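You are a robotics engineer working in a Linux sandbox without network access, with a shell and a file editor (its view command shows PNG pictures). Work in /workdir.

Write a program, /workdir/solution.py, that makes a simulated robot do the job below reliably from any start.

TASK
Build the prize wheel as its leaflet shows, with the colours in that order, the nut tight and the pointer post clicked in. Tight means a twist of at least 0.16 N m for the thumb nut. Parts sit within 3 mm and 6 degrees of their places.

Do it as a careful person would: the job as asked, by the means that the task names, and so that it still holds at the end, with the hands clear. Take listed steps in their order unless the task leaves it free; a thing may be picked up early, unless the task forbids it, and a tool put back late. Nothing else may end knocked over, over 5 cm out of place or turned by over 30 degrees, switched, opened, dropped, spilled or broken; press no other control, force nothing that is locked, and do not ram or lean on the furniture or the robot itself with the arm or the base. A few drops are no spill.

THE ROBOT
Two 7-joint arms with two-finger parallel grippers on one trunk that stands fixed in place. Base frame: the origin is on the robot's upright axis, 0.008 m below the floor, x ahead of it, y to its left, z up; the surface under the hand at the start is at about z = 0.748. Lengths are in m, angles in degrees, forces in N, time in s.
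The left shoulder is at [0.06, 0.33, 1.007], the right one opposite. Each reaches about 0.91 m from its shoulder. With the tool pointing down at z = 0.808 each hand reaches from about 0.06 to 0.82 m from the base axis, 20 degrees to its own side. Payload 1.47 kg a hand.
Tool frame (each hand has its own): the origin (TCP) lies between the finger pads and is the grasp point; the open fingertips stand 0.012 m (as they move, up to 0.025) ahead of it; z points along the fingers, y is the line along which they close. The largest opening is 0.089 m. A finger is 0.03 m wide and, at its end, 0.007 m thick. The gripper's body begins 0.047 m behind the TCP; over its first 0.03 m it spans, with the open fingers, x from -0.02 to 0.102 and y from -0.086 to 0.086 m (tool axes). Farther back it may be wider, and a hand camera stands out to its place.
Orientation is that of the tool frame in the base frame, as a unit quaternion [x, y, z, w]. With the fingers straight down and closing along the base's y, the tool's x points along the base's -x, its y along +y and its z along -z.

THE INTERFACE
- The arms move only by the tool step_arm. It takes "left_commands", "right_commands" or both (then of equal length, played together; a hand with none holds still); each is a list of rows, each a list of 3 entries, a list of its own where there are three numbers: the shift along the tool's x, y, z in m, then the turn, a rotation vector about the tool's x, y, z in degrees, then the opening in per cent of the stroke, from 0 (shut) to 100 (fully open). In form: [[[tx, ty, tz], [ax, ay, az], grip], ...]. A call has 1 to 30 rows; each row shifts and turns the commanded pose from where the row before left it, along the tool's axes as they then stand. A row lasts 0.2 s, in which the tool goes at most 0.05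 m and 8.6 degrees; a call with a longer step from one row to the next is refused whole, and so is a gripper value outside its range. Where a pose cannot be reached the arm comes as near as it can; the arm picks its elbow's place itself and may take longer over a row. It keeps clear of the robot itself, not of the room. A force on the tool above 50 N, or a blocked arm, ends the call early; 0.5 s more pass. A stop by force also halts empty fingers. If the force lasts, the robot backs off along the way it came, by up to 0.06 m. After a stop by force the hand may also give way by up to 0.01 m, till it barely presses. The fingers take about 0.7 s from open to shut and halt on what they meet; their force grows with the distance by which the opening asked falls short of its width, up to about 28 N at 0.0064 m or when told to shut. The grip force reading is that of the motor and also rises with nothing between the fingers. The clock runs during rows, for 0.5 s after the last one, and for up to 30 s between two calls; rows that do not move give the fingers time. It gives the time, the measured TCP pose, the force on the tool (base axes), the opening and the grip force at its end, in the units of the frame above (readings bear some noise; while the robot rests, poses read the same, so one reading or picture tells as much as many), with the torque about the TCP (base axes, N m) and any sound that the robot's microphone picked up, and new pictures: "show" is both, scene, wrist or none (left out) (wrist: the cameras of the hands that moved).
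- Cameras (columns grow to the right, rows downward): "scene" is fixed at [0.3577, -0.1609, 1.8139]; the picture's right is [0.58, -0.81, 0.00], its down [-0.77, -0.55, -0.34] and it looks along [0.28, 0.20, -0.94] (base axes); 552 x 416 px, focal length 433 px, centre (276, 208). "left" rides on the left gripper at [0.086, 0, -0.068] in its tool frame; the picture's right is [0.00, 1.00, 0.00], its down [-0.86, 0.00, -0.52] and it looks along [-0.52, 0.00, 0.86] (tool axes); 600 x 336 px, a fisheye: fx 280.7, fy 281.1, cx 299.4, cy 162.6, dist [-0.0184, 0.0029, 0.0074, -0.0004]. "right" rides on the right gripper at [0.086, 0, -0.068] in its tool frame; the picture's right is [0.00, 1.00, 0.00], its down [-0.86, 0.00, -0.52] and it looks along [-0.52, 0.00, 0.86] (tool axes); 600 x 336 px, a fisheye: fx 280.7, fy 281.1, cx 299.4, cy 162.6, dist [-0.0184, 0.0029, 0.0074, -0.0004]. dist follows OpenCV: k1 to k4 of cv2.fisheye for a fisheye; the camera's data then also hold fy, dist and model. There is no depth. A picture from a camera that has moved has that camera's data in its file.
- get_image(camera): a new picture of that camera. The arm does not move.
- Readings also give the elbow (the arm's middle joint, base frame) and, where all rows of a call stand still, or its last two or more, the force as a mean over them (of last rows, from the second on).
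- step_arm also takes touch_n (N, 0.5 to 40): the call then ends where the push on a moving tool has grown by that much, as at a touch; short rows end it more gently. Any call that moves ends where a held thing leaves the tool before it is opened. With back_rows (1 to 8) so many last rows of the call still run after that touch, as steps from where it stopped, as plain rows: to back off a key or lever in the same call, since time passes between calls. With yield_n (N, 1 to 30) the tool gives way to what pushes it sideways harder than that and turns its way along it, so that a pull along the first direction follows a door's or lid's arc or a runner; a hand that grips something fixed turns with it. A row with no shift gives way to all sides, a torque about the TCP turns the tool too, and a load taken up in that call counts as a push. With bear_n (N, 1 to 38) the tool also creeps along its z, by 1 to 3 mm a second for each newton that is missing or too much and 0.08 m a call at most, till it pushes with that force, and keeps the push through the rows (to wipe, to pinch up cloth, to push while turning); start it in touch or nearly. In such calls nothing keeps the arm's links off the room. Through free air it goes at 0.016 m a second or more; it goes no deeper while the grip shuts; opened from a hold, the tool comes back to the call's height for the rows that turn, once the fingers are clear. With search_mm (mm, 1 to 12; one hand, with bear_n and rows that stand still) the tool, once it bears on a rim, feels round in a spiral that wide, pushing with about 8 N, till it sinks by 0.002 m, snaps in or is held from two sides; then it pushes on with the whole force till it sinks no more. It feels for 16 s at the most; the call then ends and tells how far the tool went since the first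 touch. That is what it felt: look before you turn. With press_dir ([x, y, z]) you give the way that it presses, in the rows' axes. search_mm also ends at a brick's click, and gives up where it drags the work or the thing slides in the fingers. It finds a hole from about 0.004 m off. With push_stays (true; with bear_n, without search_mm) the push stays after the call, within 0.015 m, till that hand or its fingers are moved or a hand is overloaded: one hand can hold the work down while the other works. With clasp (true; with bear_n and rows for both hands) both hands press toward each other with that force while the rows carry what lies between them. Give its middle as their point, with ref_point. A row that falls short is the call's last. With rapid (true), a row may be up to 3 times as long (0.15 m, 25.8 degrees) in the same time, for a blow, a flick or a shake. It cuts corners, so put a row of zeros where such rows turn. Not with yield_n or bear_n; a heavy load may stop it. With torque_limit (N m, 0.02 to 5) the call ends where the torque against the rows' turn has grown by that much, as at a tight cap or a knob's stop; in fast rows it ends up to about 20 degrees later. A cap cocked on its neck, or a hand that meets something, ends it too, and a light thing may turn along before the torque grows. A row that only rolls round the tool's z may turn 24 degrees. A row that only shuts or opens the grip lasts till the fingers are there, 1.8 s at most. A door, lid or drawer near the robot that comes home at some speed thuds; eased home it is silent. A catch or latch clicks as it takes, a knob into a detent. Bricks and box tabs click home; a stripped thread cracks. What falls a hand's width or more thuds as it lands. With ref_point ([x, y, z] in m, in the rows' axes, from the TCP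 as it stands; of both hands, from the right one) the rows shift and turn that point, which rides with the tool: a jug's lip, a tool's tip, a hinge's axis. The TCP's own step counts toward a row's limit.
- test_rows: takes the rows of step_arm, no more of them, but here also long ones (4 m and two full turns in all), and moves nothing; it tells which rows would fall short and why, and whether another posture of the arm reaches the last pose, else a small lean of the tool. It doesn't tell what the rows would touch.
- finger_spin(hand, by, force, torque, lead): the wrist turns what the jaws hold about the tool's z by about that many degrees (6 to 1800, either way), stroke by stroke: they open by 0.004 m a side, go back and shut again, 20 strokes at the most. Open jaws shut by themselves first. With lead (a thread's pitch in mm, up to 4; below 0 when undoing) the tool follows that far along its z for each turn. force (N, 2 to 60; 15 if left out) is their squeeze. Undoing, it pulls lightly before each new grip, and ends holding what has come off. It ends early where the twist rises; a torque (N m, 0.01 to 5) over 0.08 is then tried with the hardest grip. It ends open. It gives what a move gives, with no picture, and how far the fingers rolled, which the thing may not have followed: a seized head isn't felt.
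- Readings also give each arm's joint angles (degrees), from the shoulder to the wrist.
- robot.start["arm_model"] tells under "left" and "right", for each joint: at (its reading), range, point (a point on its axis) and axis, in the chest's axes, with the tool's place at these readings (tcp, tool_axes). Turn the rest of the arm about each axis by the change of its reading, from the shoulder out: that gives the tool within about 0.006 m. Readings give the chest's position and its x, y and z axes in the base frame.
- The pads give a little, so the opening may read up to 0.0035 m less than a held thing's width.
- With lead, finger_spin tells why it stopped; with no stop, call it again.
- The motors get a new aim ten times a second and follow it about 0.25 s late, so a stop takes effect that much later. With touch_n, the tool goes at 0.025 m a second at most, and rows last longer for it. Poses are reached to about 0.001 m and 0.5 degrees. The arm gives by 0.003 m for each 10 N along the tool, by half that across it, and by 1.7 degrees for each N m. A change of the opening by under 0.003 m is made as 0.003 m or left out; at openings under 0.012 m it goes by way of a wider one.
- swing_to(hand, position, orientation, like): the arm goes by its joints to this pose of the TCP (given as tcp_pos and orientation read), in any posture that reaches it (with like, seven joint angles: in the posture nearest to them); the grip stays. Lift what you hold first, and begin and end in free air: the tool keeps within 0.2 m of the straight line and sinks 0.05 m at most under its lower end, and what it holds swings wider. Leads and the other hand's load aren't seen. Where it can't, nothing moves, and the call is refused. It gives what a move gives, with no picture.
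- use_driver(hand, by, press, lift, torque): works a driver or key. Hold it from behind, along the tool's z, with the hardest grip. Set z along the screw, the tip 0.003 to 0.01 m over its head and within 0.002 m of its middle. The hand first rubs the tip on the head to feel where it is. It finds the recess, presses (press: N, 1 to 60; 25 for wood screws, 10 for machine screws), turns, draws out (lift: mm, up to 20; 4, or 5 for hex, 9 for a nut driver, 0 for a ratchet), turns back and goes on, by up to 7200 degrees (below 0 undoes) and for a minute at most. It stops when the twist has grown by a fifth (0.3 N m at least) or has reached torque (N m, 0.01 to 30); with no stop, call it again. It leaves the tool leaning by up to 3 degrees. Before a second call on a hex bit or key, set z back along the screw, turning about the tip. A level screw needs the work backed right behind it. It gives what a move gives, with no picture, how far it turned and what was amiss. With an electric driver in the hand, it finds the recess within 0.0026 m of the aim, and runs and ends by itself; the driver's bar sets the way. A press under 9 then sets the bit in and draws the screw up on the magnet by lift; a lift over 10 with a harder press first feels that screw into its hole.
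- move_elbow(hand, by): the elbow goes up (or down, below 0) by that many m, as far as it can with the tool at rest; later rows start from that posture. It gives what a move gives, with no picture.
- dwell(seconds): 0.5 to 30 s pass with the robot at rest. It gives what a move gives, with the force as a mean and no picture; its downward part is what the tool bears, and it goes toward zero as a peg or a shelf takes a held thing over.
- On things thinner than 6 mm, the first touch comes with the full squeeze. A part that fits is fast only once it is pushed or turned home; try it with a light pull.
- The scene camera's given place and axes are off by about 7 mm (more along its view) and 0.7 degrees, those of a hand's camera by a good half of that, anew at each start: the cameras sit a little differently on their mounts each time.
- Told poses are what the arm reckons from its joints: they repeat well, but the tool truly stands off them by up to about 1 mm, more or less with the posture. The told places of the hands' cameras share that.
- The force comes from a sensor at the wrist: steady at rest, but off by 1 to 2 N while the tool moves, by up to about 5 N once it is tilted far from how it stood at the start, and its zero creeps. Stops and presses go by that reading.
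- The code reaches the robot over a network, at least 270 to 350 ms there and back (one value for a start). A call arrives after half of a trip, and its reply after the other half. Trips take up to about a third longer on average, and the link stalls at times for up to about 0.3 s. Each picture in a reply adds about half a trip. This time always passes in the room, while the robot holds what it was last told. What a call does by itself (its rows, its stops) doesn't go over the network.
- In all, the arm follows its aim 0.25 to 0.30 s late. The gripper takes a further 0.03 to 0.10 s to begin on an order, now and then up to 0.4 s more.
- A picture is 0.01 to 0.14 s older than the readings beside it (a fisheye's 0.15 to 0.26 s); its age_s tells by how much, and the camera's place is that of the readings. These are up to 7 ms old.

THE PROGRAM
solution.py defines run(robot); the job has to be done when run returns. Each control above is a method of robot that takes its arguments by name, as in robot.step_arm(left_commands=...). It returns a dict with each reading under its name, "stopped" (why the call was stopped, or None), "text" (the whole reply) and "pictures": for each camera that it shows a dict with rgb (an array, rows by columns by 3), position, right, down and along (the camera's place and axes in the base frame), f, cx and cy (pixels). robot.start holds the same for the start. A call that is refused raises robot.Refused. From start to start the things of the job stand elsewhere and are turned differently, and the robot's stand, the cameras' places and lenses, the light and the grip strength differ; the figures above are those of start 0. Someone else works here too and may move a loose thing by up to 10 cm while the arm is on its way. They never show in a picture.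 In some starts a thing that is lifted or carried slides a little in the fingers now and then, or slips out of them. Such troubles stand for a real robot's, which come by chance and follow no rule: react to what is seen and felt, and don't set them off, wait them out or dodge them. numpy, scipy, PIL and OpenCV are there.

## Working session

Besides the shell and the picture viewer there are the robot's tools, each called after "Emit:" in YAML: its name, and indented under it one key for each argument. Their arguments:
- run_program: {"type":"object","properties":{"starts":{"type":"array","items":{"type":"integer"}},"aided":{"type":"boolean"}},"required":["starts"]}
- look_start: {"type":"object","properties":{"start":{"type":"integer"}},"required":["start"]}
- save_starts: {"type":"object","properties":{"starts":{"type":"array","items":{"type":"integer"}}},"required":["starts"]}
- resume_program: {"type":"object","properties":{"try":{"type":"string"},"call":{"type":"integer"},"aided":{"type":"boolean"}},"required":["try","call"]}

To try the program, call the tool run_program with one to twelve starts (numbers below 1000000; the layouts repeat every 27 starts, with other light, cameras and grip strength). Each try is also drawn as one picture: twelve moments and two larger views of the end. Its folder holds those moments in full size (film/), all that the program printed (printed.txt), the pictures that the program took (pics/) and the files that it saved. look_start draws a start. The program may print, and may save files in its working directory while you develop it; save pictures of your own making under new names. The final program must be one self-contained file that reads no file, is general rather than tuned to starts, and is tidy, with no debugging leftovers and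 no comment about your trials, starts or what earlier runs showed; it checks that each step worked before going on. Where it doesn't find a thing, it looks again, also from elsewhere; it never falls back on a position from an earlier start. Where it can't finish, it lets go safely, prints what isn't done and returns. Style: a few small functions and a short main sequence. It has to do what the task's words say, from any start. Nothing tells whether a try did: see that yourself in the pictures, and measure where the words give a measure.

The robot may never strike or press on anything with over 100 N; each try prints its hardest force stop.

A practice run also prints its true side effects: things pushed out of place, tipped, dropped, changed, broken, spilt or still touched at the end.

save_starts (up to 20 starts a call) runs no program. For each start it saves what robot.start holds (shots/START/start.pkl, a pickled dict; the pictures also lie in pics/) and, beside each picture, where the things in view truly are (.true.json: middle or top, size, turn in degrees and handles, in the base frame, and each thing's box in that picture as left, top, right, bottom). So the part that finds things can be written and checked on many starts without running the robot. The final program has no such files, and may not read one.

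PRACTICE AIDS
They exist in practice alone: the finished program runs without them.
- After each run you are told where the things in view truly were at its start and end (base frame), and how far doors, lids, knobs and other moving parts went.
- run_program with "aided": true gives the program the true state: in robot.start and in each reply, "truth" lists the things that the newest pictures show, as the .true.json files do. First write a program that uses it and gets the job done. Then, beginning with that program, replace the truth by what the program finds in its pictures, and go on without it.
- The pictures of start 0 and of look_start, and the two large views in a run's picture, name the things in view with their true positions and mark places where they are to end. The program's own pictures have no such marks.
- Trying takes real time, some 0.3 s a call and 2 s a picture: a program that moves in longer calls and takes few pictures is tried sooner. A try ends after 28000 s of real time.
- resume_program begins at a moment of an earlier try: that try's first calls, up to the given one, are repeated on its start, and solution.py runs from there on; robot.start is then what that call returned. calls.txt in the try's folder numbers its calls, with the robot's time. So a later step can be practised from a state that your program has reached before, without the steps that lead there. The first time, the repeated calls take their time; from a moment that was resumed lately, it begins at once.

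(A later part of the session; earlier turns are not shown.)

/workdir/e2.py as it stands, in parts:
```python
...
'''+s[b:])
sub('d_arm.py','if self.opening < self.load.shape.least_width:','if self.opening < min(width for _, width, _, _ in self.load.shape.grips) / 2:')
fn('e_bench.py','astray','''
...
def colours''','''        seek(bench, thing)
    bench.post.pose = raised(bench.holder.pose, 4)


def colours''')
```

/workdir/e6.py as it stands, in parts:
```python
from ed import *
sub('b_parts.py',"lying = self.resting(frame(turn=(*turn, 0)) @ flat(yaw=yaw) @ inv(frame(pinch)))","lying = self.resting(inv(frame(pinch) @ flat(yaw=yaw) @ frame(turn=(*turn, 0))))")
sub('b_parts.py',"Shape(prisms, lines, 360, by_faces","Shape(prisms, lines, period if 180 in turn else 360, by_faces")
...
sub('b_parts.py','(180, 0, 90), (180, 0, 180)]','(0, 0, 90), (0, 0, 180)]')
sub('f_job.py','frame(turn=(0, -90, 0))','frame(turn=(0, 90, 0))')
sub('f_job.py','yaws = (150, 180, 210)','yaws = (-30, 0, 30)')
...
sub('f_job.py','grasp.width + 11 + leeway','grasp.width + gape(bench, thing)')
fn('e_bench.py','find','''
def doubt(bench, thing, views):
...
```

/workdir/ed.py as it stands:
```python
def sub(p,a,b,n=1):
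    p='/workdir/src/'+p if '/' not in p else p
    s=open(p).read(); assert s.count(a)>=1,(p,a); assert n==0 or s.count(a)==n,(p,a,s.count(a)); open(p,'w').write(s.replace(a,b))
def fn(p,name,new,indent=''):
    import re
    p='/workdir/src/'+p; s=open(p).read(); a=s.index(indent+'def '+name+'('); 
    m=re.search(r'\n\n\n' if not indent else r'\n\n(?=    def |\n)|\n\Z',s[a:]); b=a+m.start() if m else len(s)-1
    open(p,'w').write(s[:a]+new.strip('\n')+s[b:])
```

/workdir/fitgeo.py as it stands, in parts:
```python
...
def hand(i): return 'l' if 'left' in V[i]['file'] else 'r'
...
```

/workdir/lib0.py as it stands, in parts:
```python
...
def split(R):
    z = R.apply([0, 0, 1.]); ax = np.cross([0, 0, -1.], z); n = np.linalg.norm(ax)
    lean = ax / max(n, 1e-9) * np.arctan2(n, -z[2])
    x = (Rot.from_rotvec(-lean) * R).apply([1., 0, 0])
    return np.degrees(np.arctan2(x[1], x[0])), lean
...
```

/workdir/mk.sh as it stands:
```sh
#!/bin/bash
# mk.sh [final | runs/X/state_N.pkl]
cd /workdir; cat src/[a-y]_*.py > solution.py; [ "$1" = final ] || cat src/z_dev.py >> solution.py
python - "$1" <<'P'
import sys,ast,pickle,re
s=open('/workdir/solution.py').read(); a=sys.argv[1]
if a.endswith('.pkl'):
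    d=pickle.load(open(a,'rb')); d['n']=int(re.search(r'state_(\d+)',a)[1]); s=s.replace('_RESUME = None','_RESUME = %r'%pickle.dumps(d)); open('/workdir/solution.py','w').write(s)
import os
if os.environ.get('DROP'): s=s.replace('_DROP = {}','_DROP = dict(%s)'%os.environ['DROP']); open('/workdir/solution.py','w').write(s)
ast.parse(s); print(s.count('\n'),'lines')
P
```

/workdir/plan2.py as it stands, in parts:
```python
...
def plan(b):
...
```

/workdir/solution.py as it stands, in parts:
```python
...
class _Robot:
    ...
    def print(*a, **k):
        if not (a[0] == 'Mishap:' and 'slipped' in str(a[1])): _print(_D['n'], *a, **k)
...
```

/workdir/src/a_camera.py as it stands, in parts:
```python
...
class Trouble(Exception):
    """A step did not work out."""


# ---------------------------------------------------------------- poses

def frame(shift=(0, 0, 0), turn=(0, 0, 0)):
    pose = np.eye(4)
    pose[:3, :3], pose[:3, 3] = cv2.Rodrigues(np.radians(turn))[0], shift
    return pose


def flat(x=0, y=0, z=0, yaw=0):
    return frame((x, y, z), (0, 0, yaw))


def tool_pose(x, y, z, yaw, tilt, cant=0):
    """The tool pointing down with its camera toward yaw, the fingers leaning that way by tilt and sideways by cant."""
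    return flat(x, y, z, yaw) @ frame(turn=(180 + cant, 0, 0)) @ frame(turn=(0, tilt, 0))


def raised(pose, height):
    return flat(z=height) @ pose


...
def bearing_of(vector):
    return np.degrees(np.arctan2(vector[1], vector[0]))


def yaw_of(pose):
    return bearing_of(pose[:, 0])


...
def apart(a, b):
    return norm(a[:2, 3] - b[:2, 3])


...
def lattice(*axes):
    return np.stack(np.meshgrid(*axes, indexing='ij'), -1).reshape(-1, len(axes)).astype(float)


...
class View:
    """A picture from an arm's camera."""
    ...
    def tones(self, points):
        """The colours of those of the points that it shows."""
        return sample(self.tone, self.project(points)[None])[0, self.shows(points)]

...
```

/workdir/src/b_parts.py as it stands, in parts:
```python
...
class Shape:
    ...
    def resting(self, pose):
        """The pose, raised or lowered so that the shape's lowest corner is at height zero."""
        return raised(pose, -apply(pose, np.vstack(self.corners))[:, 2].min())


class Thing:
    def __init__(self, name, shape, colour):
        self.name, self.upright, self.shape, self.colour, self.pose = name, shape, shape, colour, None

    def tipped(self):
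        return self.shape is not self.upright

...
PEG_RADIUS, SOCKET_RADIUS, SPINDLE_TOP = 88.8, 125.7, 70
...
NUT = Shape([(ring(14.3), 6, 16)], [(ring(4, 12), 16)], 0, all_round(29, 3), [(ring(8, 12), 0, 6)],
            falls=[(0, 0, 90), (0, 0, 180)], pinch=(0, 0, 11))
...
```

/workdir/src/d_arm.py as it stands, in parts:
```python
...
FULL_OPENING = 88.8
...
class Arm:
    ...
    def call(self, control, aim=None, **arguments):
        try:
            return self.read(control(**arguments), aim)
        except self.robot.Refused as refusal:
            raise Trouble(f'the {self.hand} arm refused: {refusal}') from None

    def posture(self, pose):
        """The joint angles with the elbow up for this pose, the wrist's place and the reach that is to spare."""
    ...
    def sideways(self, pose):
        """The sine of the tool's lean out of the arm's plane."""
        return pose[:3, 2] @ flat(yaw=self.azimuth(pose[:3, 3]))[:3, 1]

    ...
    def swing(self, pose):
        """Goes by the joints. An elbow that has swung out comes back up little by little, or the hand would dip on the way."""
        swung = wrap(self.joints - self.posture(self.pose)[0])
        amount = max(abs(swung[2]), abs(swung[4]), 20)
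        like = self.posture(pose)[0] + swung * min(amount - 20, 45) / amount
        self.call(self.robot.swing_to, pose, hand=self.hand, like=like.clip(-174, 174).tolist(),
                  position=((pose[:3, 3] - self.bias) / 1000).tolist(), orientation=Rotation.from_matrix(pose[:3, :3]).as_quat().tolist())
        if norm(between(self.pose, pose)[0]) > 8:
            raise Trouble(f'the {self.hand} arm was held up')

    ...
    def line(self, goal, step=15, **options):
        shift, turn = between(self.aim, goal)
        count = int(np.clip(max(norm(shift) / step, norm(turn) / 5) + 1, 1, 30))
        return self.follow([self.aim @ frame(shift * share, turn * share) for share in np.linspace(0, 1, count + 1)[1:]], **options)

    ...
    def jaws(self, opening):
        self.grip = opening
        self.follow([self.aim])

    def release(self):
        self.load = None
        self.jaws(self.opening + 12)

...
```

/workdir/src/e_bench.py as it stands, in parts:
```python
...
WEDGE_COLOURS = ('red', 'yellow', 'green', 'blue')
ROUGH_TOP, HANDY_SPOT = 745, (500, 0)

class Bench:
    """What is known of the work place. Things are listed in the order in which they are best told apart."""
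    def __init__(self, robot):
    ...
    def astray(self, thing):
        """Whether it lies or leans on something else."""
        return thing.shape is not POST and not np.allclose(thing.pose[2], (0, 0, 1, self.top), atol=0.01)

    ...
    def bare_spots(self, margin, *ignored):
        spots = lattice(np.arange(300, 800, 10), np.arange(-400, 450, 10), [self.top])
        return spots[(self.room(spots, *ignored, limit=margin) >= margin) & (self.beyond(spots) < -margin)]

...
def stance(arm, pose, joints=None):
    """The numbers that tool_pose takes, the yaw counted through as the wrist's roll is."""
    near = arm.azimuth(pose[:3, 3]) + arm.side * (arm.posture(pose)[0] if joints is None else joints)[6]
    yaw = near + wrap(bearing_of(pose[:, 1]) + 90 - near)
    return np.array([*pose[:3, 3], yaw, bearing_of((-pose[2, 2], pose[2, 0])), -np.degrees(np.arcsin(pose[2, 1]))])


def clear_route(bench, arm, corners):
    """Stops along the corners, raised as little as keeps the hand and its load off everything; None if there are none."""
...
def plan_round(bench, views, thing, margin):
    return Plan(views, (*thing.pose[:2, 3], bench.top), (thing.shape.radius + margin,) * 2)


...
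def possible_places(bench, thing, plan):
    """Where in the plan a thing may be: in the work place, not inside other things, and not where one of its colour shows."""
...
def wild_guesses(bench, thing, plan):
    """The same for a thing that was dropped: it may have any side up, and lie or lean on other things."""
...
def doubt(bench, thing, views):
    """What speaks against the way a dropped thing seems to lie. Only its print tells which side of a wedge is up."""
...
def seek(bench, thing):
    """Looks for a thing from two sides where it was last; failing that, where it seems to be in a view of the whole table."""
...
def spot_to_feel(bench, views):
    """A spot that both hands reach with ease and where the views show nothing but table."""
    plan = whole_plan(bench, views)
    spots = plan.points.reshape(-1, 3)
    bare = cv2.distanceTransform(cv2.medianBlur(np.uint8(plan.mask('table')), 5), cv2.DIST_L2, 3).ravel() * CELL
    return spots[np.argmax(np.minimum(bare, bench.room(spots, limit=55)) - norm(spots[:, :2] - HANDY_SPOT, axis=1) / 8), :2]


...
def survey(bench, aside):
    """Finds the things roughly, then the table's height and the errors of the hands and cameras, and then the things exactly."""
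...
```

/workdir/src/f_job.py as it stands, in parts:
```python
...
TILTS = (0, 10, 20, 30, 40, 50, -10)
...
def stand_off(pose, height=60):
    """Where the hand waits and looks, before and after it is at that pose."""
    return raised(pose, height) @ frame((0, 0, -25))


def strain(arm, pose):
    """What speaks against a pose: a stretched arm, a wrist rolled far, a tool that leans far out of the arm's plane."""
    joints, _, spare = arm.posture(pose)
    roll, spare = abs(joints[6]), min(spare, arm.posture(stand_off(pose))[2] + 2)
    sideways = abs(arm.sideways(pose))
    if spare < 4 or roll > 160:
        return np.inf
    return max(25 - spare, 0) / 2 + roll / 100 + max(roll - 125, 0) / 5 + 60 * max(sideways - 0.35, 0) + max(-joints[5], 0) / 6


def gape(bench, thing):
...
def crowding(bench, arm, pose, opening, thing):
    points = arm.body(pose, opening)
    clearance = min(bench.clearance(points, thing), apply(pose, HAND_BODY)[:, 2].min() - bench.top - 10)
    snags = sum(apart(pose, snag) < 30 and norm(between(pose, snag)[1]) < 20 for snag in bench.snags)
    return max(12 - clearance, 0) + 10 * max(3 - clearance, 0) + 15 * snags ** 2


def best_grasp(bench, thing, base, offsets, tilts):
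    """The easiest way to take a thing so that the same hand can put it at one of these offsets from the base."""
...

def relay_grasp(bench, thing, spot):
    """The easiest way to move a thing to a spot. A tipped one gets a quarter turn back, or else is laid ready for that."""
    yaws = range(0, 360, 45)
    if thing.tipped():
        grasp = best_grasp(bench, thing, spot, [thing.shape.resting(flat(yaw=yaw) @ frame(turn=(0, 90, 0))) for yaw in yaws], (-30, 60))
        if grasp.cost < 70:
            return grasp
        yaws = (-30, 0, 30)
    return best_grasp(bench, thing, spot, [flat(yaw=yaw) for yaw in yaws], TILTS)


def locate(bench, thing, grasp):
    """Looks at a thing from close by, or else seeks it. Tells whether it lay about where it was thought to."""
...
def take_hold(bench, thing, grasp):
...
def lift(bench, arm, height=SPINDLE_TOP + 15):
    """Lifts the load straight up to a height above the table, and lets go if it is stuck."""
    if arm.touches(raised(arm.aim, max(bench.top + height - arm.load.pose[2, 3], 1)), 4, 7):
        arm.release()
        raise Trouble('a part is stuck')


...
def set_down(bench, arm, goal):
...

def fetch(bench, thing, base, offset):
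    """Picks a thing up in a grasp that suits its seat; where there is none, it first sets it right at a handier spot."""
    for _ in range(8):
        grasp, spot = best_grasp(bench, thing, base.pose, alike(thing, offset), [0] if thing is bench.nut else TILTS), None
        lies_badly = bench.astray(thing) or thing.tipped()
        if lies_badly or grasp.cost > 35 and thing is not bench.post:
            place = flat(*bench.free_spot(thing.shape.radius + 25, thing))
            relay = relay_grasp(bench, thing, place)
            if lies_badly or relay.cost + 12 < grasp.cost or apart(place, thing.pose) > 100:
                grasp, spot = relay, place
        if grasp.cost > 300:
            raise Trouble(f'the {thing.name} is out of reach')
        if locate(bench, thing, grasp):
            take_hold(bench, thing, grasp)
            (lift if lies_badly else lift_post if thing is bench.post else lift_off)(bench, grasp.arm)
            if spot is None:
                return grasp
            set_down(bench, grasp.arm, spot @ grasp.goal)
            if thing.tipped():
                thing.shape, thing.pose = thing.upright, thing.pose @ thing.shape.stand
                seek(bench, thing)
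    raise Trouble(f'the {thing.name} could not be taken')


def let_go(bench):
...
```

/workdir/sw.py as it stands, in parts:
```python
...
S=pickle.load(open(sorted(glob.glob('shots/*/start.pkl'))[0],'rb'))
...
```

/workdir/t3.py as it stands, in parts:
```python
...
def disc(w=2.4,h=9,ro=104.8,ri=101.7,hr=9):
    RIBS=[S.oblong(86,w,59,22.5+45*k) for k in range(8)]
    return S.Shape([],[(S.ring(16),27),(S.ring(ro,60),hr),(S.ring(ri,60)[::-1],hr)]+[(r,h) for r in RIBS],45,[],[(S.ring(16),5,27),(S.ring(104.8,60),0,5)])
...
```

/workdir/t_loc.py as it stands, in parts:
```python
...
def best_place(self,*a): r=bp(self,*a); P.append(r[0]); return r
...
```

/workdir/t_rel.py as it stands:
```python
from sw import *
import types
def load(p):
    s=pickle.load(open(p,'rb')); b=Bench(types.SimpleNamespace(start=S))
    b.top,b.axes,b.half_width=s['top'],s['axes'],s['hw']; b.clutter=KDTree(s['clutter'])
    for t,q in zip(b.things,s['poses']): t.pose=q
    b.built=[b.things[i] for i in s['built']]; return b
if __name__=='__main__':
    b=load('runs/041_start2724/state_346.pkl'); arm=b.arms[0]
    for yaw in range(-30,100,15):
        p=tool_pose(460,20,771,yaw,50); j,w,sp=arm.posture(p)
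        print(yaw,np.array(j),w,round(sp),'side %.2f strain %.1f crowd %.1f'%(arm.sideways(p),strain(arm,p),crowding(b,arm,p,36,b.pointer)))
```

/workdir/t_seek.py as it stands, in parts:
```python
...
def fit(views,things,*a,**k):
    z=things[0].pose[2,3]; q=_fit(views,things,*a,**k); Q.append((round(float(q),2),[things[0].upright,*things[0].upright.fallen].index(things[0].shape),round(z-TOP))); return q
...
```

```bash
cd /workdir && cat > e1.py <<'E'
from ed import *
sub('a_camera.py','''    """A step did not work out."""
''','''    """A step did not work out."""


class Blocked(Trouble):
    """An arm can't get where it was sent."""
''')
sub('b_parts.py','''    def __init__(self, name, shape, colour):
        self.name, self.upright, self.shape, self.colour, self.pose = name, shape, shape, colour, None''','''    def __init__(self, name, shape, colour, pose=None):
        self.name, self.upright, self.shape, self.colour, self.pose = name, shape, shape, colour, pose''')
sub('d_arm.py',"raise Trouble(f'the {self.hand} arm refused","raise Blocked(f'the {self.hand} arm refused")
sub('d_arm.py',"raise Trouble(f'the {self.hand} arm was held up')","raise Blocked(f'the {self.hand} arm was held up')")
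sub('e_bench.py',"ROUGH_TOP, HANDY_SPOT = 745, (500, 0)","ROUGH_TOP = 745\nHANDY_SPOTS = (500, 0), (620, -200), (620, 200)")
sub('e_bench.py',"norm(spots[:, :2] - HANDY_SPOT, axis=1) / 8","norm(spots[:, :2] - HANDY_SPOTS[0], axis=1) / 8")
fn('e_bench.py','free_spot','''
    def free_spots(self, thing):
        """Bare spots for a thing: one between the hands, then one before each."""
        spots = self.bare_spots(thing.shape.radius + 25, thing)
        if not len(spots):
            raise Trouble('there is no room on the table')
        return [flat(*spots[norm(spots[:, :2] - handy, axis=1).argmin()]) for handy in HANDY_SPOTS]
''','    ')
fn('e_bench.py','travel','''
def shortest_route(bench, arm, start, end):
    """The shortest clear way, drawing back toward the robot first or last if need be."""
    routes, back = [], -np.eye(6)[0]
    for first, last in sorted(lattice((0, 90, 200), (0, 90, 200)), key=sum):
        if not routes or min(routes)[0] > norm((end - start)[:3]) + 100:
            route = clear_route(bench, arm, [start, start + first * back, end + last * back, end])
            if route:
                routes.append((norm(np.diff([start, *route], axis=0)[:, :3], axis=1).sum(), len(routes), route))
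    if not routes:
        raise Blocked(f'the {arm.hand} arm has no clear way')
    return min(routes)[2]


def travel(bench, arm, goal):
    """Goes to a pose. One that the arm can't get to is noted as a snag, so that another is chosen next time."""
    start, end = stance(arm, arm.pose, arm.joints), stance(arm, goal)
    try:
        route = shortest_route(bench, arm, start, end) if max(abs(end - start)) > 3 else []
        for start, end in zip([start, *route], route):
            parts = 1 + int(abs(arm.sideways(tool_pose(*end)) - arm.sideways(arm.pose)) / 0.18)
            for stop in np.linspace(start, end, parts + 1)[1:]:
                arm.swing(tool_pose(*stop))
    except Blocked:
        bench.snags.append(goal)
        raise
''')
fn('f_job.py','strain','''
def strain(arm, pose):
    """What speaks against a pose: a stretched arm, a wrist rolled or bent far or near the trunk, a tool leaning out of the arm's plane."""
    joints, wrist, spare = arm.posture(pose)
    roll, spare = abs(joints[6]), min(spare, arm.posture(stand_off(pose))[2] + 2)
    if spare < 4 or roll > 160:
        return np.inf
    return sum(max(part, 0) for part in ((25 - spare) / 2, roll / 100, (roll - 125) / 5, -joints[5] / 6, (240 - norm(wrist[:2])) / 3,
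                                         60 * (abs(arm.sideways(pose)) - 0.35)))
''')
fn('f_job.py','alike','''
def seat_grasp(bench, thing, base, offset):
    """The easiest way to bring a thing to an offset from the base, or to one where it looks the same."""
    alike = [offset @ flat(yaw=yaw) for yaw in range(0, 360, thing.shape.period or 30)]
    return best_grasp(bench, thing, base.pose, alike, [0] if thing.upright is NUT else TILTS)
''')
fn('f_job.py','relay_grasp','''
def relay_grasp(bench, thing, base, offset):
    """The easiest way to a free spot on the way to its seat. A tipped thing gets a quarter turn back, or else is laid ready for that."""
    spots, options = bench.free_spots(thing), []
    turn, tilts = (90, (-30, 60)) if thing.tipped() else (0, TILTS)
    lies = [thing.shape.resting(flat(yaw=yaw) @ frame(turn=(0, turn, 0))) for yaw in range(0, 360, 30)]
    for spot in spots:
        grasp = best_grasp(bench, thing, flat(), [spot @ lie for lie in lies], tilts)
        onward = seat_grasp(bench, Thing(thing.name, thing.upright, thing.colour, spot), base, offset)
        options.append((grasp.cost + min(onward.cost, 60), grasp))
    grasp = min(options, key=lambda option: option[0])[1]
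    if thing.tipped() and grasp.cost > 70:
        return best_grasp(bench, thing, flat(), [spots[0] @ flat(yaw=yaw) for yaw in (-30, 0, 30)], TILTS)
    return grasp
''')
fn('f_job.py','fetch','''
def fetch(bench, thing, base, offset):
    """Picks a thing up in a grasp that suits its seat; where there is none, it first sets it right at a handier spot."""
    bearable = 300 if thing is bench.post else 35
    for _ in range(8):
        grasp = seat_grasp(bench, thing, base, offset)
        lies_badly = bench.astray(thing) or thing.tipped()
        direct = grasp.cost < bearable and not lies_badly
        if not direct:
            grasp = relay_grasp(bench, thing, base, offset)
        if grasp.cost > 300:
            raise Trouble(f'the {thing.name} is out of reach')
        if locate(bench, thing, grasp):
            take_hold(bench, thing, grasp)
            (lift if lies_badly else lift_post if thing is bench.post else lift_off)(bench, grasp.arm)
            if direct:
                return grasp
            set_down(bench, grasp.arm, grasp.goal)
            bearable += 30
            if thing.tipped():
                thing.shape, thing.pose = thing.upright, thing.pose @ thing.shape.stand
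                seek(bench, thing)
    raise Trouble(f'the {thing.name} could not be taken')
''')
fn('f_job.py','let_go','''
def put_aside(bench, arm):
    def cost(goal):
        pose = goal @ inv(arm.hold)
        return strain(arm, pose) + crowding(bench, arm, pose, arm.opening + 12, arm.load) + apart(pose, arm.pose) / 200

    lift(bench, arm)
    goals = [spot @ flat(yaw=yaw_of(arm.load.pose) + turn) for spot in bench.free_spots(arm.load) for turn in (0, -30, 30)]
    set_down(bench, arm, min(goals, key=cost))


def let_go(bench):
    """Puts down what a hand still holds and lifts the hands clear."""
    for arm in bench.arms:
        if arm.load:
            put_aside(bench, arm)
        elif arm.pose[2, 3] < bench.top + 130:
            arm.release()
            arm.line(raised(arm.aim, 60))
        if arm.opening < FULL_OPENING - 3:
            arm.jaws(FULL_OPENING)
''')
E
python e1.py && ./mk.sh final && python lint.py && grep -n "alike\|free_spot\b\|HANDY_SPOT\b" solution.py
cat > t_rel2.py <<'E'
from t_rel import *
import time
def nxt(b,colours):
    n=len(b.built)
    if n==1: return b.bearing,b.foot,flat(z=16)
    if n==2: return b.disc,b.foot,flat(z=26)
    if n<11:
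        f=n-3; w=min((w for w in b.wedges if w.colour==colours[f] and w not in b.built),key=lambda w:apart(w.pose,b.foot.pose))
        return w,b.disc,flat(yaw=45*f)@flat(PEG_RADIUS+1,z=5)
    return [(b.cover,b.disc,flat(z=13)),(b.nut,b.disc,flat(z=31.5)),(b.post,b.foot,flat(SOCKET_RADIUS,z=8)),(b.pointer,b.foot,flat(SOCKET_RADIUS,z=64,yaw=180))][n-11]
def layouts():
    d={}
    for r in sorted(glob.glob('runs/05[478]_*')+glob.glob('runs/060_*')):
        if len(glob.glob(r+'/state_*'))>=14: d[int(r.split('start')[1])%27]=r
    return d
tl=lambda g: round(bearing_of((-g.tool[2,2],g.tool[2,0])))
if __name__=='__main__':
    L=layouts(); print(len(L))
    for k,r in sorted(L.items()):
        for p in sorted(glob.glob(r+'/state_*')):
            b=load(p); t,base,off=nxt(b,pickle.load(open(p,'rb'))['colours'])
            g=seat_grasp(b,t,base,off)
            if g.cost<35 or t is b.post: continue
            t0=time.time(); q=relay_grasp(b,t,base,off); dt=time.time()-t0
            P=q.goal@q.tool; j,w,sp=q.arm.posture(P); old=t.pose; t.pose=q.goal; g2=seat_grasp(b,t,base,off)
            print(k,t.name,old[:2,3].astype(int),'direct %.0f relay %.0f'%(g.cost,q.cost),q.arm.hand[0],tl(q),'->',q.goal[:2,3].astype(int),'side %.2f wrist %.0f pitch %.0f'%(q.arm.sideways(P),norm(w[:2]),j[5]),'| on %.0f'%g2.cost,g2.arm and (g2.arm.hand[0],tl(g2)),'%.1fs'%dt,flush=True)
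E
python t_rel2.py
```

```text
1377 lines
unused set()
long []
986:    alike = [offset @ flat(yaw=yaw) for yaw in range(0, 360, thing.shape.period or 30)]
987:    return best_grasp(bench, thing, base.pose, alike, [0] if thing.upright is NUT else TILTS)
27
0 red wedge [871 131] direct 41 relay 24 l 40 -> [600  80] side -0.22 wrist 465 pitch -19 | on 9 ('l', 0) 0.7s
0 green wedge [739 306] direct inf relay 12 l -10 -> [500  10] side 0.14 wrist 441 pitch 49 | on 12 ('r', 0) 1.7s
1 nut [849 174] direct inf relay 15 l 30 -> [620 200] side 0.24 wrist 481 pitch -1 | on 9 ('l', 0) 1.7s
2 blue wedge [898 265] direct inf relay 27 l 50 -> [ 640 -300] side -0.17 wrist 502 pitch 3 | on 11 ('r', 0) 0.6s
2 green wedge [686 315] direct 128 relay 2 l 0 -> [460  10] side -0.00 wrist 405 pitch 37 | on 10 ('r', 0) 1.1s
2 nut [605 295] direct inf relay 1 l 0 -> [500   0] side -0.00 wrist 442 pitch 40 | on 9 ('r', 0) 1.7s
2 pointer [ 727 -387] direct 50 relay 3 r 0 -> [480  10] side -0.00 wrist 423 pitch 39 | on 18 ('r', 10) 2.1s
3 green wedge [859 249] direct 58 relay 15 l 30 -> [450 -30] side 0.34 wrist 291 pitch 6 | on 14 ('r', 10) 0.6s
4 green wedge [702 204] direct 45 relay 2 l 0 -> [500   0] side -0.00 wrist 442 pitch 41 | on 10 ('r', 0) 1.1s
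5 nut [777 293] direct inf relay 6 l 10 -> [620 200] side -0.01 wrist 555 pitch 25 | on 9 ('l', 0) 1.8s
6 yellow wedge [797 386] direct 89 relay 7 l 10 -> [450   0] side 0.03 wrist 364 pitch 20 | on 11 ('r', 0) 0.8s
6 green wedge [624 412] direct 60 relay 11 l -10 -> [450  10] side 0.06 wrist 415 pitch 50 | on 12 ('r', 0) 1.9s
6 pointer [ 826 -304] direct 44 relay 26 r 20 -> [470  10] side -0.06 wrist 355 pitch 5 | on 13 ('r', 20) 1.2s
7 pointer [ 908 -231] direct 99 relay 77 r 50 -> [620 200] side -0.33 wrist 423 pitch -9 | on 6 ('l', 0) 1.0s
8 blue wedge [805 295] direct inf relay 9 l 10 -> [490  50] side 0.09 wrist 399 pitch 24 | on 10 ('r', 0) 0.7s
8 nut [785 207] direct inf relay 6 l 10 -> [500   0] side 0.02 wrist 410 pitch 23 | on 9 ('r', 0) 1.2s
9 green wedge [625 447] direct 64 relay 11 l -10 -> [430  30] side 0.10 wrist 386 pitch 46 | on 12 ('r', 0) 1.7s
9 pointer [ 757 -334] direct 73 relay 11 r 0 -> [450  30] side -0.00 wrist 395 pitch 37 | on 20 ('l', 20) 1.8s
11 blue wedge [819 258] direct inf relay 10 l 20 -> [460  30] side 0.04 wrist 352 pitch 4 | on 11 ('r', 0) 0.6s
12 cover [902 405] direct 40 relay 32 l 50 -> [ 620 -200] side 0.37 wrist 423 pitch -6 | on 10 ('r', 0) 2.2s
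12 pointer [ 883 -186] direct inf relay 69 r 40 -> [460 -10] side -0.23 wrist 298 pitch -25 | on 21 ('l', -10) 1.1s
13 pointer [ 773 -319] direct 60 relay 8 r 10 -> [450  30] side 0.05 wrist 376 pitch 22 | on 21 ('l', 20) 1.6s
14 green wedge [740 264] direct 320 relay 2 l 0 -> [490   0] side -0.00 wrist 432 pitch 40 | on 10 ('r', 0) 0.9s
14 nut [806 105] direct inf relay 11 l 20 -> [500   0] side 0.13 wrist 374 pitch 11 | on 9 ('r', 0) 1.1s
15 yellow wedge [471 402] direct 62 relay 54 l -10 -> [510 230] side 0.17 wrist 485 pitch 37 | on 10 ('l', 0) 3.6s
15 nut [859 269] direct inf relay 15 l 30 -> [620 200] side 0.24 wrist 481 pitch -1 | on 9 ('l', 0) 1.4s
16 pointer [ 891 -211] direct 93 relay 95 r 40 -> [480 -10] side -0.25 wrist 310 pitch -26 | on 12 ('l', 20) 1.2s
17 green wedge [686 362] direct 36 relay 2 l 0 -> [430  30] side -0.00 wrist 379 pitch 33 | on 13 ('r', 0) 1.0s
17 nut [794 309] direct inf relay 6 l 10 -> [620 200] side 0.04 wrist 551 pitch 26 | on 9 ('l', 0) 1.6s
18 pointer [ 879 -301] direct 293 relay 47 r 40 -> [460  20] side -0.13 wrist 305 pitch -30 | on 15 ('r', 20) 1.0s
19 green wedge [831 297] direct 35 relay 16 l 20 -> [500  40] side 0.11 wrist 379 pitch 8 | on 9 ('r', 0) 0.6s
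19 nut [832 103] direct inf relay 43 l 50 -> [500   0] side 0.29 wrist 311 pitch -38 | on 9 ('r', 0) 1.2s
20 pointer [ 806 -276] direct 333 relay 33 r 10 -> [430 -30] side -0.03 wrist 351 pitch 17 | on 14 ('r', 20) 1.4s
21 nut [858 213] direct inf relay 15 l 30 -> [500   0] side 0.30 wrist 337 pitch 3 | on 9 ('r', 0) 0.9s
22 pointer [ 920 -363] direct 191 relay 181 r 50 -> [470   0] side 0.36 wrist 369 pitch -36 | on 15 ('r', 20) 1.0s
23 nut [794 220] direct inf relay 12 l 20 -> [ 620 -200] side -0.10 wrist 529 pitch 40 | on 9 ('r', 0) 1.7s
24 pointer [ 896 -339] direct 284 relay 121 r 50 -> [470  20] side -0.30 wrist 286 pitch -39 | on 9 ('r', 10) 1.2s
25 green wedge [734 281] direct 91 relay 4 l 0 -> [490  10] side -0.00 wrist 433 pitch 38 | on 8 ('r', 0) 0.9s
25 nut [869 131] direct inf relay 23 l 40 -> [500   0] side 0.24 wrist 324 pitch -23 | on 9 ('r', 0) 0.9s
26 green wedge [662 394] direct 35 relay 2 l 0 -> [420  20] side -0.00 wrist 369 pitch 33 | on 12 ('r', 0) 1.0s
```

```bash
cd /workdir && cat > e2.py <<'E'
from ed import *
sub('f_job.py',"options.append((grasp.cost + min(onward.cost, 60), grasp))","options.append((grasp.cost + min(onward.cost, 60) + 10 * (spot is not spots[0]), grasp))")
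fn('f_job.py','strain','''
def strain(arm, pose):
    """What speaks against a pose: a stretched arm, a wrist rolled or bent far or near the trunk, a tool leaning out of the arm's plane."""
    joints, wrist, spare = arm.posture(pose)
    roll, sideways, spare = abs(joints[6]), abs(arm.sideways(pose)), min(spare, arm.posture(stand_off(pose))[2] + 2)
    if spare < 4 or roll > 160:
        return np.inf
    excesses = (25 - spare) / 2, (roll - 125) / 5, -joints[5] / 6, (240 - norm(wrist[:2])) / 3, 60 * (sideways - 0.35)
    return roll / 100 + 3 * sideways + sum(max(excess, 0) for excess in excesses)
''')
E
python e2.py && ./mk.sh final && python lint.py; python t_rel2.py | grep -v "relay [0-9] \|relay 1[0-9] "; ls runs/059_start601739/pics | grep png | sed -n 25,75p | tr '\n' ' '; cat pf.py
```

```text
1377 lines
unused set()
long []
27
0 red wedge [871 131] direct 43 relay 25 l 40 -> [500  10] side 0.23 wrist 326 pitch -24 | on 10 ('l', 0) 0.5s
2 blue wedge [898 265] direct inf relay 31 l 40 -> [460  10] side 0.10 wrist 312 pitch -31 | on 10 ('r', 0) 0.5s
6 pointer [ 826 -304] direct 45 relay 26 r 20 -> [470  10] side -0.06 wrist 355 pitch 5 | on 15 ('r', 20) 1.1s
7 pointer [ 908 -231] direct 102 relay 86 r 50 -> [370  80] side -0.07 wrist 245 pitch -53 | on 6 ('r', 0) 0.9s
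12 cover [902 405] direct 42 relay 38 l 50 -> [490 -10] side 0.31 wrist 301 pitch -37 | on 6 ('l', 0) 1.9s
12 pointer [ 883 -186] direct inf relay 71 r 40 -> [460 -10] side -0.23 wrist 298 pitch -25 | on 22 ('l', -10) 1.0s
15 yellow wedge [471 402] direct 63 relay 55 l -10 -> [480 110] side 0.01 wrist 467 pitch 49 | on 8 ('l', 0) 3.3s
16 pointer [ 891 -211] direct 95 relay 96 r 40 -> [480 -10] side -0.25 wrist 310 pitch -26 | on 13 ('l', 20) 1.1s
18 pointer [ 879 -301] direct 295 relay 48 r 40 -> [460  20] side -0.13 wrist 305 pitch -30 | on 16 ('r', 20) 1.0s
19 nut [832 103] direct inf relay 45 l 50 -> [500   0] side -0.11 wrist 346 pitch -46 | on 9 ('r', 0) 1.2s
20 pointer [ 806 -276] direct 335 relay 34 r 10 -> [430 -30] side -0.03 wrist 351 pitch 17 | on 15 ('r', 20) 1.4s
22 pointer [ 920 -363] direct 194 relay 183 r 50 -> [470   0] side 0.36 wrist 369 pitch -36 | on 16 ('r', 20) 1.1s
24 pointer [ 896 -339] direct 287 relay 122 r 50 -> [470  20] side -0.30 wrist 286 pitch -39 | on 10 ('r', 10) 1.3s
25 nut [869 131] direct inf relay 23 l 40 -> [500   0] side 0.24 wrist 324 pitch -23 | on 9 ('r', 0) 0.9s
095_right.png 098_right.png 106_left.png 123_right.png 125_right.png 127_right.png 131_right.png 134_right.png 137_right.png 142_right.png 155_right.png 159_right.png 161_right.png 167_left.png 169_left.png 171_left.png 177_right.png 179_right.png 181_right.png 184_right.png 186_right.png 192_right.png 199_right.png 201_right.png 206_right.png 218_right.png 223_right.png 225_right.png 230_left.png 232_left.png 235_left.png 240_right.png 242_right.png 244_right.png 247_right.png 249_right.png 255_right.png 261_right.png 264_right.png 269_left.png 271_left.png 273_left.png 279_right.png 281_right.png 283_right.png 285_right.png 287_right.png 294_right.png 300_right.png 302_right.png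 309_right.png import pickle,glob,cv2,numpy as np,types,sys
import solution as S
np.set_printoptions(suppress=True,precision=1)
def view(d,f,st=None,back=0):
    st=st or f['arm']; pics=sorted(glob.glob(d+'/pics/*.png'))[3:]
    arm=types.SimpleNamespace(mount=st['mount'].copy(),bias=st['bias'],pose=st['pose'],opening=st['opening'])
    return S.View(dict(st['lens'],rgb=cv2.imread(pics[f['pic']-1-back])[...,::-1]),arm)
def cases():
    for d in sorted(glob.glob('runs/04[07]_*')+glob.glob('runs/054_*')):
        F=pickle.load(open(d+'/fits.pkl','rb')) or []
        for f in F:
            if f['things']==[13] and tuple(f.get('spread',()))[:3]==(4,2,4):
                yield d,f,view(d,f); break
if __name__=='__main__':
    C=list(cases())
    for th,tt,sh,top in [(12,6,56,69.5),(12.5,6,56,69.5),(13,6,56,69.5),(12.5,6.3,56,69),(12.5,6,55,69),(12.5,6,57,69),(12.5,6,56,68),(12.5,6,56,70)]:
        shape=S.Shape([(S.oblong(th,18),0,sh),(S.oblong(tt,10),sh,top)],period=180); R=[]
        for d,f,v in C:
            t=S.Thing('post',shape,'steel'); t.pose=f['poses'][13]
            q=S.fit([v],[t],(4,2,2,0,4,0),(),f['pivot']); s,r=S.between(f['pivot'],t.pose@S.inv(f['poses'][13])@f['pivot']); R.append([q*100,*s,r[1]])
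        R=np.array(R); print(th,tt,sh,top,len(R),R.mean(0),R.std(0))
```

```bash
cd /workdir && python -c "
from ed import *
sub('f_job.py','(240 - norm(wrist[:2])) / 3','(285 - norm(wrist[:2])) / 3')" && ./mk.sh final && python - <<'E'
import cv2,numpy as np,glob
d='runs/059_start601739/pics/'
fs=sorted(glob.glob(d+'*.png')); print([f[-13:-4].strip('/') for f in fs[15:27]])
sel=['123_right','125_right','127_right','131_right','134_right','137_right','142_right','155_right','159_right','161_right','184_right','186_right','192_right','199_right','201_right','206_right','218_right','223_right']
ims=[]
for s in sel:
    im=cv2.imread(d+s+'.png')[::-1,::-1].copy(); cv2.putText(im,s,(30,25),0,.8,(0,255,255),2); ims.append(im)
cv2.imwrite('m.jpg',np.vstack([np.hstack(ims[i:i+3]) for i in range(0,18,3)]))
E
sed -n 95,235p runs/059_start601739/calls.txt | awk '{printf "%s%s ", $1, substr($4,1,2)}'
```

```text
1377 lines
['069_left', '071_left', '074_left', '076_left', '080_left', '082_left', '085_left', '091_right', '093_right', '095_right', '098_right', '106_left']
95sw 96sw 97sw 98sw 99st 100sw 101st 102sw 103st 104sw 105sw 106st 107sw 108sw 109st 110sw 111st 112sw 113sw 114sw 115sw 116st 117st 118st 119st 120st 121st 122st 123sw 124sw 125sw 126sw 127st 128sw 129sw 130sw 131st 132sw 133st 134sw 135sw 136sw 137sw 138st 139sw 140st 141sw 142st 143sw 144sw 145sw 146sw 147st 148sw 149st 150sw 151st 152sw 153st 154sw 155st 156sw 157sw 158sw 159sw 160sw 161st 162sw 163sw 164sw 165sw 166sw 167st 168sw 169st 170sw 171sw 172sw 173sw 174st 175st 176st 177st 178st 179st 180st 181sw 182sw 183sw 184sw 185st 186sw 187sw 188sw 189st 190sw 191st 192sw 193sw 194sw 195sw 196st 197sw 198st 199sw 200st 201sw 202sw 203sw 204sw 205st 206sw 207st 208sw 209st 210sw 211st 212sw 213st 214sw 215sw 216sw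 217sw 218sw 219st 220sw 221sw 222sw 223sw 224sw 225st 226sw 227st 228sw 229sw 230sw 231sw 232st 233sw 234st 235sw 
```

View /workdir/m.jpg

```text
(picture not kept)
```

```bash
cd /workdir && cat runs/059_start601739/pics/125_right.json | tr -d ' \n' | cut -c1-500; echo; ls runs/059_start601739/pics/*.png | xargs -n1 basename | head -30 | tr '\n' ' '; ls *.py | tr '\n' ' '; grep -l "seek=\|'seek'" *.py
```

```text
{"position":[0.708,-0.0475,1.0414],"right":[0.453,-0.8915,0.0019],"down":[-0.8801,-0.4468,0.1605],"along":[-0.1421,-0.0744,-0.9871],"f":280.7,"cx":299.4,"cy":162.6,"fy":281.1,"dist":[-0.0184,0.0029,0.0074,-0.0004],"model":"fisheye","age_s":0.224}

000_left.png 000_right.png 000_scene.png 008_left.png 010_left.png 013_left.png 019_right.png 022_right.png 024_right.png 038_right.png 040_right.png 043_right.png 045_right.png 048_right.png 066_left.png 069_left.png 071_left.png 074_left.png 076_left.png 080_left.png 082_left.png 085_left.png 091_right.png 093_right.png 095_right.png 098_right.png 106_left.png 123_right.png 125_right.png 127_right.png crop.py dv.py e1.py e2.py e3.py e4.py e5.py e6.py ed.py fake.py fh.py final_v1.py fit2.py fitgeo.py geo.py holds.py ins.py keep_dev.py lay.py lib0.py lint.py mont.py pf.py pf2.py plan2.py plan_test.py seat.py solution.py sq.py stats.py sv.py sw.py t.py t2.py t3.py t4.py t5.py t_cl.py t_cl2.py t_col.py t_g.py t_hold.py t_hold2.py t_loc.py t_post.py t_r.py t_rel.py t_rel2.py t_seek.py t_survey.py t_trunk.py t_wheel.py tl.py wchk.py e3.py
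e4.py
e6.py
keep_dev.py
pf2.py
t_loc.py
t_seek.pyxargs: basename: terminated by signal 13
```

```bash
cd /workdir && cat t_seek.py; cat > t_fin.py <<'E'
import sw,json,types
from sw import *
def mkview(d,name,arm,b=None):
    j=json.load(open(f'{d}/pics/{name}.json')); j['rgb']=cv2.imread(f'{d}/pics/{name}.png')[...,::-1]
    p=S['pictures'][arm.hand]; cam=lambda p:np.block([[np.transpose([p['right'],p['down'],p['along']]),np.multiply(p['position'],1000)[:,None]],[np.zeros((1,3)),np.ones((1,1))]])
    a0=Arm(types.SimpleNamespace(start=S),arm.hand)
    arm.pose=frame(arm.bias)@cam(j)@inv(cam(p))@a0.pose; v=View(j,arm)
    t=v.tones(b.bare_spots(15))
    if len(t)>20: arm.table_tone=np.median(t,0)
    v.tone-=arm.table_tone; return v
def replay_survey(d,top):
    b=Bench(types.SimpleNamespace(start=S)); names=[f.split('/')[-1][:-4] for f in sorted(glob.glob(d+'/pics/*.png'))][3:]
    sw.look=lambda b,arm,pose=None: mkview(d,names.pop(0),arm,b)
    sw.feel_table=lambda *a: top
    survey(b,240); return b
if __name__=='__main__':
    d='runs/059_start601739'; b=replay_survey(d,747); pickle.dump(([t.pose for t in b.things]),open('/tmp/p.pkl','wb'))
    t=b.bearing; print(b.foot.pose[:3,3],t.pose[:3,3],b.disc.pose[:3,3])
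    for pair,at in ((('125_right','127_right'),(690,-10)),(('134_right','137_right'),(520,-210)),(('159_right','161_right'),(520,-400)),(('184_right','186_right'),(690,-10))):
        t.shape,t.pose=t.upright,flat(*at,b.top); vs=[mkview(d,n,b.arms[0],b) for n in pair]; plan=plan_round(b,vs,t,200); R=[]
        for t.shape,t.pose,spread in wild_guesses(b,t,plan):
            p0=t.pose; q=fit(vs,[t],spread); R.append((q-doubt(b,t,vs),q,t.tipped(),p0[:3,3]-(0,0,b.top),t.pose[:3,3]-(0,0,b.top),np.degrees(np.arccos(min(1,t.pose[2,2])))))
        print(pair)
        for r in sorted(R,key=lambda r:-r[0])[:8]: print('  %.2f %.2f'%r[:2],*r[2:5],round(r[5]))
        for h in (0,6,16,34):
            L=plan.raised(h); L.seen&=possible_places(b,t,L)
            print('   h',h,[(round(float(s),2),p[:2,3]) for s,p in (L.best_place(sh,t.colour,L.seen) for sh in [t.upright,*t.upright.fallen])])
E
python t_fin.py
```

```text
from fh import *
import time
def seeks(d,ns=None):
    pics=allpics(d)
    for f in load(d):
        if f.get('seek') and (f['n'] in ns if ns else len(f['views'])==2):
            b,a,v=scene(f); b.axes,b.half_width=f['axes'],f['hw']; vs=[]
            for st,p in zip(f['views'],pics[f['pic']-len(f['views']):f['pic']]):
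                v=scene(dict(f,arm=st,file=p))[2]; v.tone-=f['tones'][st['hand']=='left']; vs.append(v)
            yield f,b,b.things[f['things'][0]],vs
_fit=S.fit; Q=[]
def fit(views,things,*a,**k):
    z=things[0].pose[2,3]; q=_fit(views,things,*a,**k); Q.append((round(float(q),2),[things[0].upright,*things[0].upright.fallen].index(things[0].shape),round(z-TOP))); return q
S.fit=fit
if __name__=='__main__':
  ims=[]
  for arg in sys.argv[1:]:
    d,*ns=arg.split(':')
    for f,b,t,vs in seeks('runs/'+d,[int(n) for n in ns]):
        TOP=b.top; Q.clear(); t0=time.time(); r=S.find(b,t,S.plan_round(b,vs,t,200) if len(vs)==2 else S.whole_plan(b,vs),0,True); tr=true(f,t)
        c=S.apply(t.pose,np.vstack(t.shape.corners)); c=(c.min(0)+c.max(0))/2
        print(d,f['n'],t.name,[t.upright,*t.upright.fallen].index(t.shape),'z',round(t.pose[2,3]-b.top),'lean',round(np.degrees(np.arccos(np.clip((t.pose@t.shape.stand)[2,2],-1,1)))),'yaw',round(S.yaw_of(t.pose)),tr and ('true',tr[1]['tilt'],tr[1]['yaw']+90,np.int32(c-np.array(tr[1]['centre'])*1000).tolist()),sorted(Q)[::-1][:3],round(time.time()-t0))
        for v in vs[-2:]:
            img=cv2.resize(v.lens['rgb'][...,::-1],None,fx=2,fy=2,interpolation=cv2.INTER_CUBIC)
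            for u in (v.project(S.visible_edges(v,[t],b.others())[0])+.5)*2-.5: cv2.circle(img,(int(round(u[0])),int(round(u[1]))),1,(255,0,255),-1)
            ims.append(cv2.getRectSubPix(img,(240,240),tuple(map(float,np.clip(2*v.project(np.array(tr[1]['centre'])*1000 if tr else c),120,(1080,550)))))[::-1,::-1])
  ims+=[ims[0]*0]*(-len(ims)%6); cv2.imwrite('v/a.png',np.vstack([np.hstack(ims[i:i+6]) for i in range(0,len(ims),6)]))
[599.2 -75.4 747. ] [731.4  33.4 747. ] [ 518.1 -303.3  747. ]
('125_right', '127_right')
  0.50 0.65 True [ 594.6 -233.9   18.7] [ 596.9 -234.1   17.4] 40
  0.49 0.64 True [ 587.4 -231.4   18.7] [ 589.7 -229.    15.9] 37
  0.49 0.59 False [680.3 -21.7  16.7] [678.3 -23.5   5.2] 17
  0.47 0.57 False [682.1 -22.4  16.7] [678.9 -23.9   5.1] 16
  0.47 0.57 False [679.6 -19.9  16.7] [678.1 -23.3   5.5] 17
  0.46 0.56 False [680.1 -19.9   6. ] [679.  -23.4   5. ] 13
  0.43 0.53 False [683.9 -21.7  16.7] [679.6 -23.9   5.5] 16
  0.42 0.52 False [680.3 -18.1  16.7] [678.1 -21.    4.5] 10
   h 0 [(0.81, array([680.1, -21.9])), (0.41, array([680.1, -31.9]))]
   h 6 [(0.76, array([680.1, -19.9])), (0.6, array([ 580.1, -221.9]))]
   h 16 [(0.71, array([682.1, -19.9])), (0.58, array([ 594.1, -223.9]))]
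   h 34 [(0.61, array([680.1, -19.9])), (0.57, array([ 606.1, -217.9]))]
('134_right', '137_right')
  0.49 0.64 True [ 512.  -403.7   18.7] [ 510.9 -403.7   19.3] 33
  0.48 0.63 True [ 505.7 -399.4   18.7] [ 504.4 -402.7   19.9] 40
  0.43 0.58 True [ 514.1 -393.9   16. ] [ 507.1 -401.2   17.2] 30
  0.42 0.57 True [ 519.6 -402.3   18.7] [ 515.6 -401.8   19.6] 39
  0.34 0.49 True [ 504.3 -391.8   18.7] [ 502.4 -399.7   17.5] 39
  0.28 0.43 True [ 523.9 -396.    18.7] [ 521.  -399.2   17.1] 38
  0.22 0.27 True [ 536.1 -411.9    0. ] [ 538.3 -414.5    0. ] 0
  0.21 0.36 True [ 590.1 -369.9    6. ] [ 589.4 -380.7    9.2] 26
   h 0 [(0.16, array([530.1,   0.1])), (0.52, array([ 536.1, -411.9]))]
   h 6 [(0.3, array([ 578.1, -361.9])), (0.49, array([ 590.1, -369.9]))]
   h 16 [(0.35, array([ 590.1, -133.9])), (0.48, array([ 514.1, -393.9]))]
   h 34 [(0.33, array([ 452.1, -303.9])), (0.57, array([ 722.1, -393.9]))]
('159_right', '161_right')
  0.31 0.46 True [ 588.6 -233.9   18.7] [ 589.5 -235.6   11.8] 35
  0.28 0.43 True [ 581.4 -236.4   18.7] [ 590.7 -226.6   15.4] 41
  0.28 0.43 True [ 706.1 -199.9    6. ] [ 710.8 -200.6    9.9] 17
  0.28 0.43 True [ 598.1 -244.4   18.7] [ 603.8 -237.8    7. ] 41
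  0.24 0.39 True [ 594.8 -251.4   18.7] [ 601.9 -243.1   13.3] 40
  0.21 0.26 True [ 522.1 -415.9    0. ] [ 522.3 -409.1    0. ] 0
  0.19 0.34 True [ 588.1 -243.9   16. ] [ 593.9 -236.9   18.3] 18
  0.18 0.53 True [ 595.6 -237.2   18.7] [ 590.2 -243.1   22.9] 34
   h 0 [(0.18, array([ 562.1, -455.9])), (0.52, array([ 522.1, -415.9]))]
   h 6 [(0.33, array([ 434.1, -307.9])), (0.54, array([ 706.1, -199.9]))]
   h 16 [(0.33, array([ 440.1, -309.9])), (0.5, array([ 588.1, -243.9]))]
   h 34 [(0.34, array([ 446.1, -315.9])), (0.49, array([ 584.1, -251.9]))]
('184_right', '186_right')
  0.47 0.57 False [680.1 -22.4  16.7] [678.2 -23.7   3.3] 15
  0.46 0.56 False [678.3 -21.7  16.7] [677.8 -23.7   3.6] 16
  0.45 0.55 False [678.3 -18.1  16.7] [677.5 -20.7   4.7] 13
  0.45 0.55 False [677.6 -19.9  16.7] [677.5 -20.5   6.6] 14
  0.44 0.44 False [678.1 -21.9   0. ] [678.5 -20.8   0. ] 0
  0.43 0.53 False [680.1 -19.9  16. ] [678.4 -20.4   6.4] 8
  0.42 0.52 False [680.1 -19.9   6. ] [678.4 -20.5   5.6] 8
  0.40 0.55 True [ 580.6 -224.6   18.7] [ 582.4 -223.3   17. ] 38
   h 0 [(0.83, array([678.1, -21.9])), (0.41, array([684.1, -33.9]))]
   h 6 [(0.77, array([680.1, -19.9])), (0.6, array([ 732.1, -145.9]))]
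   h 16 [(0.72, array([680.1, -19.9])), (0.58, array([ 588.1, -217.9]))]
   h 34 [(0.6, array([682.1, -19.9])), (0.56, array([646.1, 108.1]))]
```

```bash
cd /workdir && cat fh.py; python - <<'E'
import pickle,glob
n=0;m=0
for d in sorted(glob.glob('runs/*')):
    try: F=pickle.load(open(d+'/fits.pkl','rb')) or []
    except Exception: continue
    s=[f for f in F if f.get('seek') and len(f['views'])==2]
    if s: print(d[5:],len(s),sum(bool(f['truth']) for f in s),end=' | '); n+=len(s); m+=sum(bool(f['truth']) for f in s)
print(n,m)
E
```

```text
import pickle,glob,sys,numpy as np,cv2,types
from numpy.linalg import inv
np.set_printoptions(suppress=True,precision=2,linewidth=200)
def core():
    S=types.ModuleType('S'); exec(''.join(open(f).read() for f in sorted(glob.glob('/workdir/src/[a-y]_*.py'))),S.__dict__); return S
S=core()
START=pickle.load(open('/workdir/shots/0/start.pkl','rb'))
def allpics(d): return sorted((p for p in glob.glob(d+'/pics/*.png') if not p.split('/')[-1].startswith('000')),key=lambda p:int(p.split('/')[-1].split('_')[0]))
def load(d):
    F=pickle.load(open(d+'/fits.pkl','rb')) or []; pics=allpics(d)
    for f in F: f['file']=pics[f['pic']-1]; f['run']=d
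    return F
def scene(f):
    b=S.Bench(types.SimpleNamespace(start=START)); b.top=f['top']
    for t,p in zip(b.things,f['poses']): t.pose=None if p is None else p.copy()
    a=b.arms[f['arm']['hand']=='left']
    for k in ('mount','bias','pose','opening'): setattr(a,k,np.copy(f['arm'][k]) if k!='opening' else f['arm'][k])
    v=S.View(dict(f['arm']['lens'],rgb=cv2.imread(f['file'])[...,::-1]),a)
    return b,a,v
def true(f,thing):
    best=None; flat=S.flat
    for t in f['truth']:
        n=t['name']
        if not all(w in n for w in thing.name.split()) or (thing.name=='pointer' and 'post' in n): continue
        c=np.array(t['centre'])*1000; p=flat(c[0],c[1],t['foot_top_z'][0]*1000,t['yaw']+90)
        p=p@(flat(-30.3) if 'foot' in n else flat(28.8) if 'wedge' in n else flat(yaw=180)@flat(-20.3) if n=='red pointer' else flat())
        if best is None or S.apart(p,thing.pose)<best[0]: best=S.apart(p,thing.pose),p,t
    return best and best[1:]
def overlay(v,groups,others=(),k=2):
    img=((v.lens['rgb'][...,::-1]/255.)**.75*255).astype(np.uint8); img=cv2.resize(img,None,fx=k,fy=k,interpolation=cv2.INTER_CUBIC)
    for things,col in zip(groups,[(255,0,255),(255,255,0),(0,0,0)]):
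        for u in (v.project(S.visible_edges(v,things,others)[0])+.5)*k-.5: cv2.circle(img,(int(round(u[0])),int(round(u[1]))),1,col,-1)
    return img[::-1,::-1][:,100*k:500*k]
025_start20 13 13 | 025_start3 18 18 | 025_start9 13 13 | 026_start20 55 55 | 026_start3 21 21 | 026_start9 22 22 | 028_start20 24 24 | 028_start3 43 43 | 028_start9 26 26 | 029_start20 22 22 | 029_start9 49 49 | 030_start27 1 0 | 030_start28 2 0 | 030_start29 1 0 | 030_start30 2 0 | 030_start31 3 0 | 030_start32 1 0 | 034_start28 1 1 | 035_start9 7 7 | 036_start9 2 2 | 037_start20 5 5 | 038_start1007 1 0 | 038_start1008 1 0 | 038_start1018 1 0 | 038_start1028 25 0 | 038_start1041 1 0 | 038_start30 1 0 | 039_start27 2 2 | 040_start2707 1 0 | 040_start2712 1 0 | 040_start2720 1 0 | 041_start1028 1 0 | 041_start2724 1 0 | 046_start2725 21 0 | 047_start2701 3 0 | 047_start2705 1 0 | 047_start2719 1 0 | 053_start2705 4 0 | 054_start237508 10 0 | 054_start310016 1 0 | 054_start542977 6 0 | 054_start657272 2 0 | 056_start237508 2 0 | 057_start219883 1 0 | 057_start324113 1 0 | 057_start369333 2 0 | 057_start624932 1 0 | 057_start818034 2 0 | 058_start109553 1 0 | 058_start33762 3 0 | 058_start373188 1 0 | 058_start694843 2 0 | 058_start823678 1 0 | 434 323
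```

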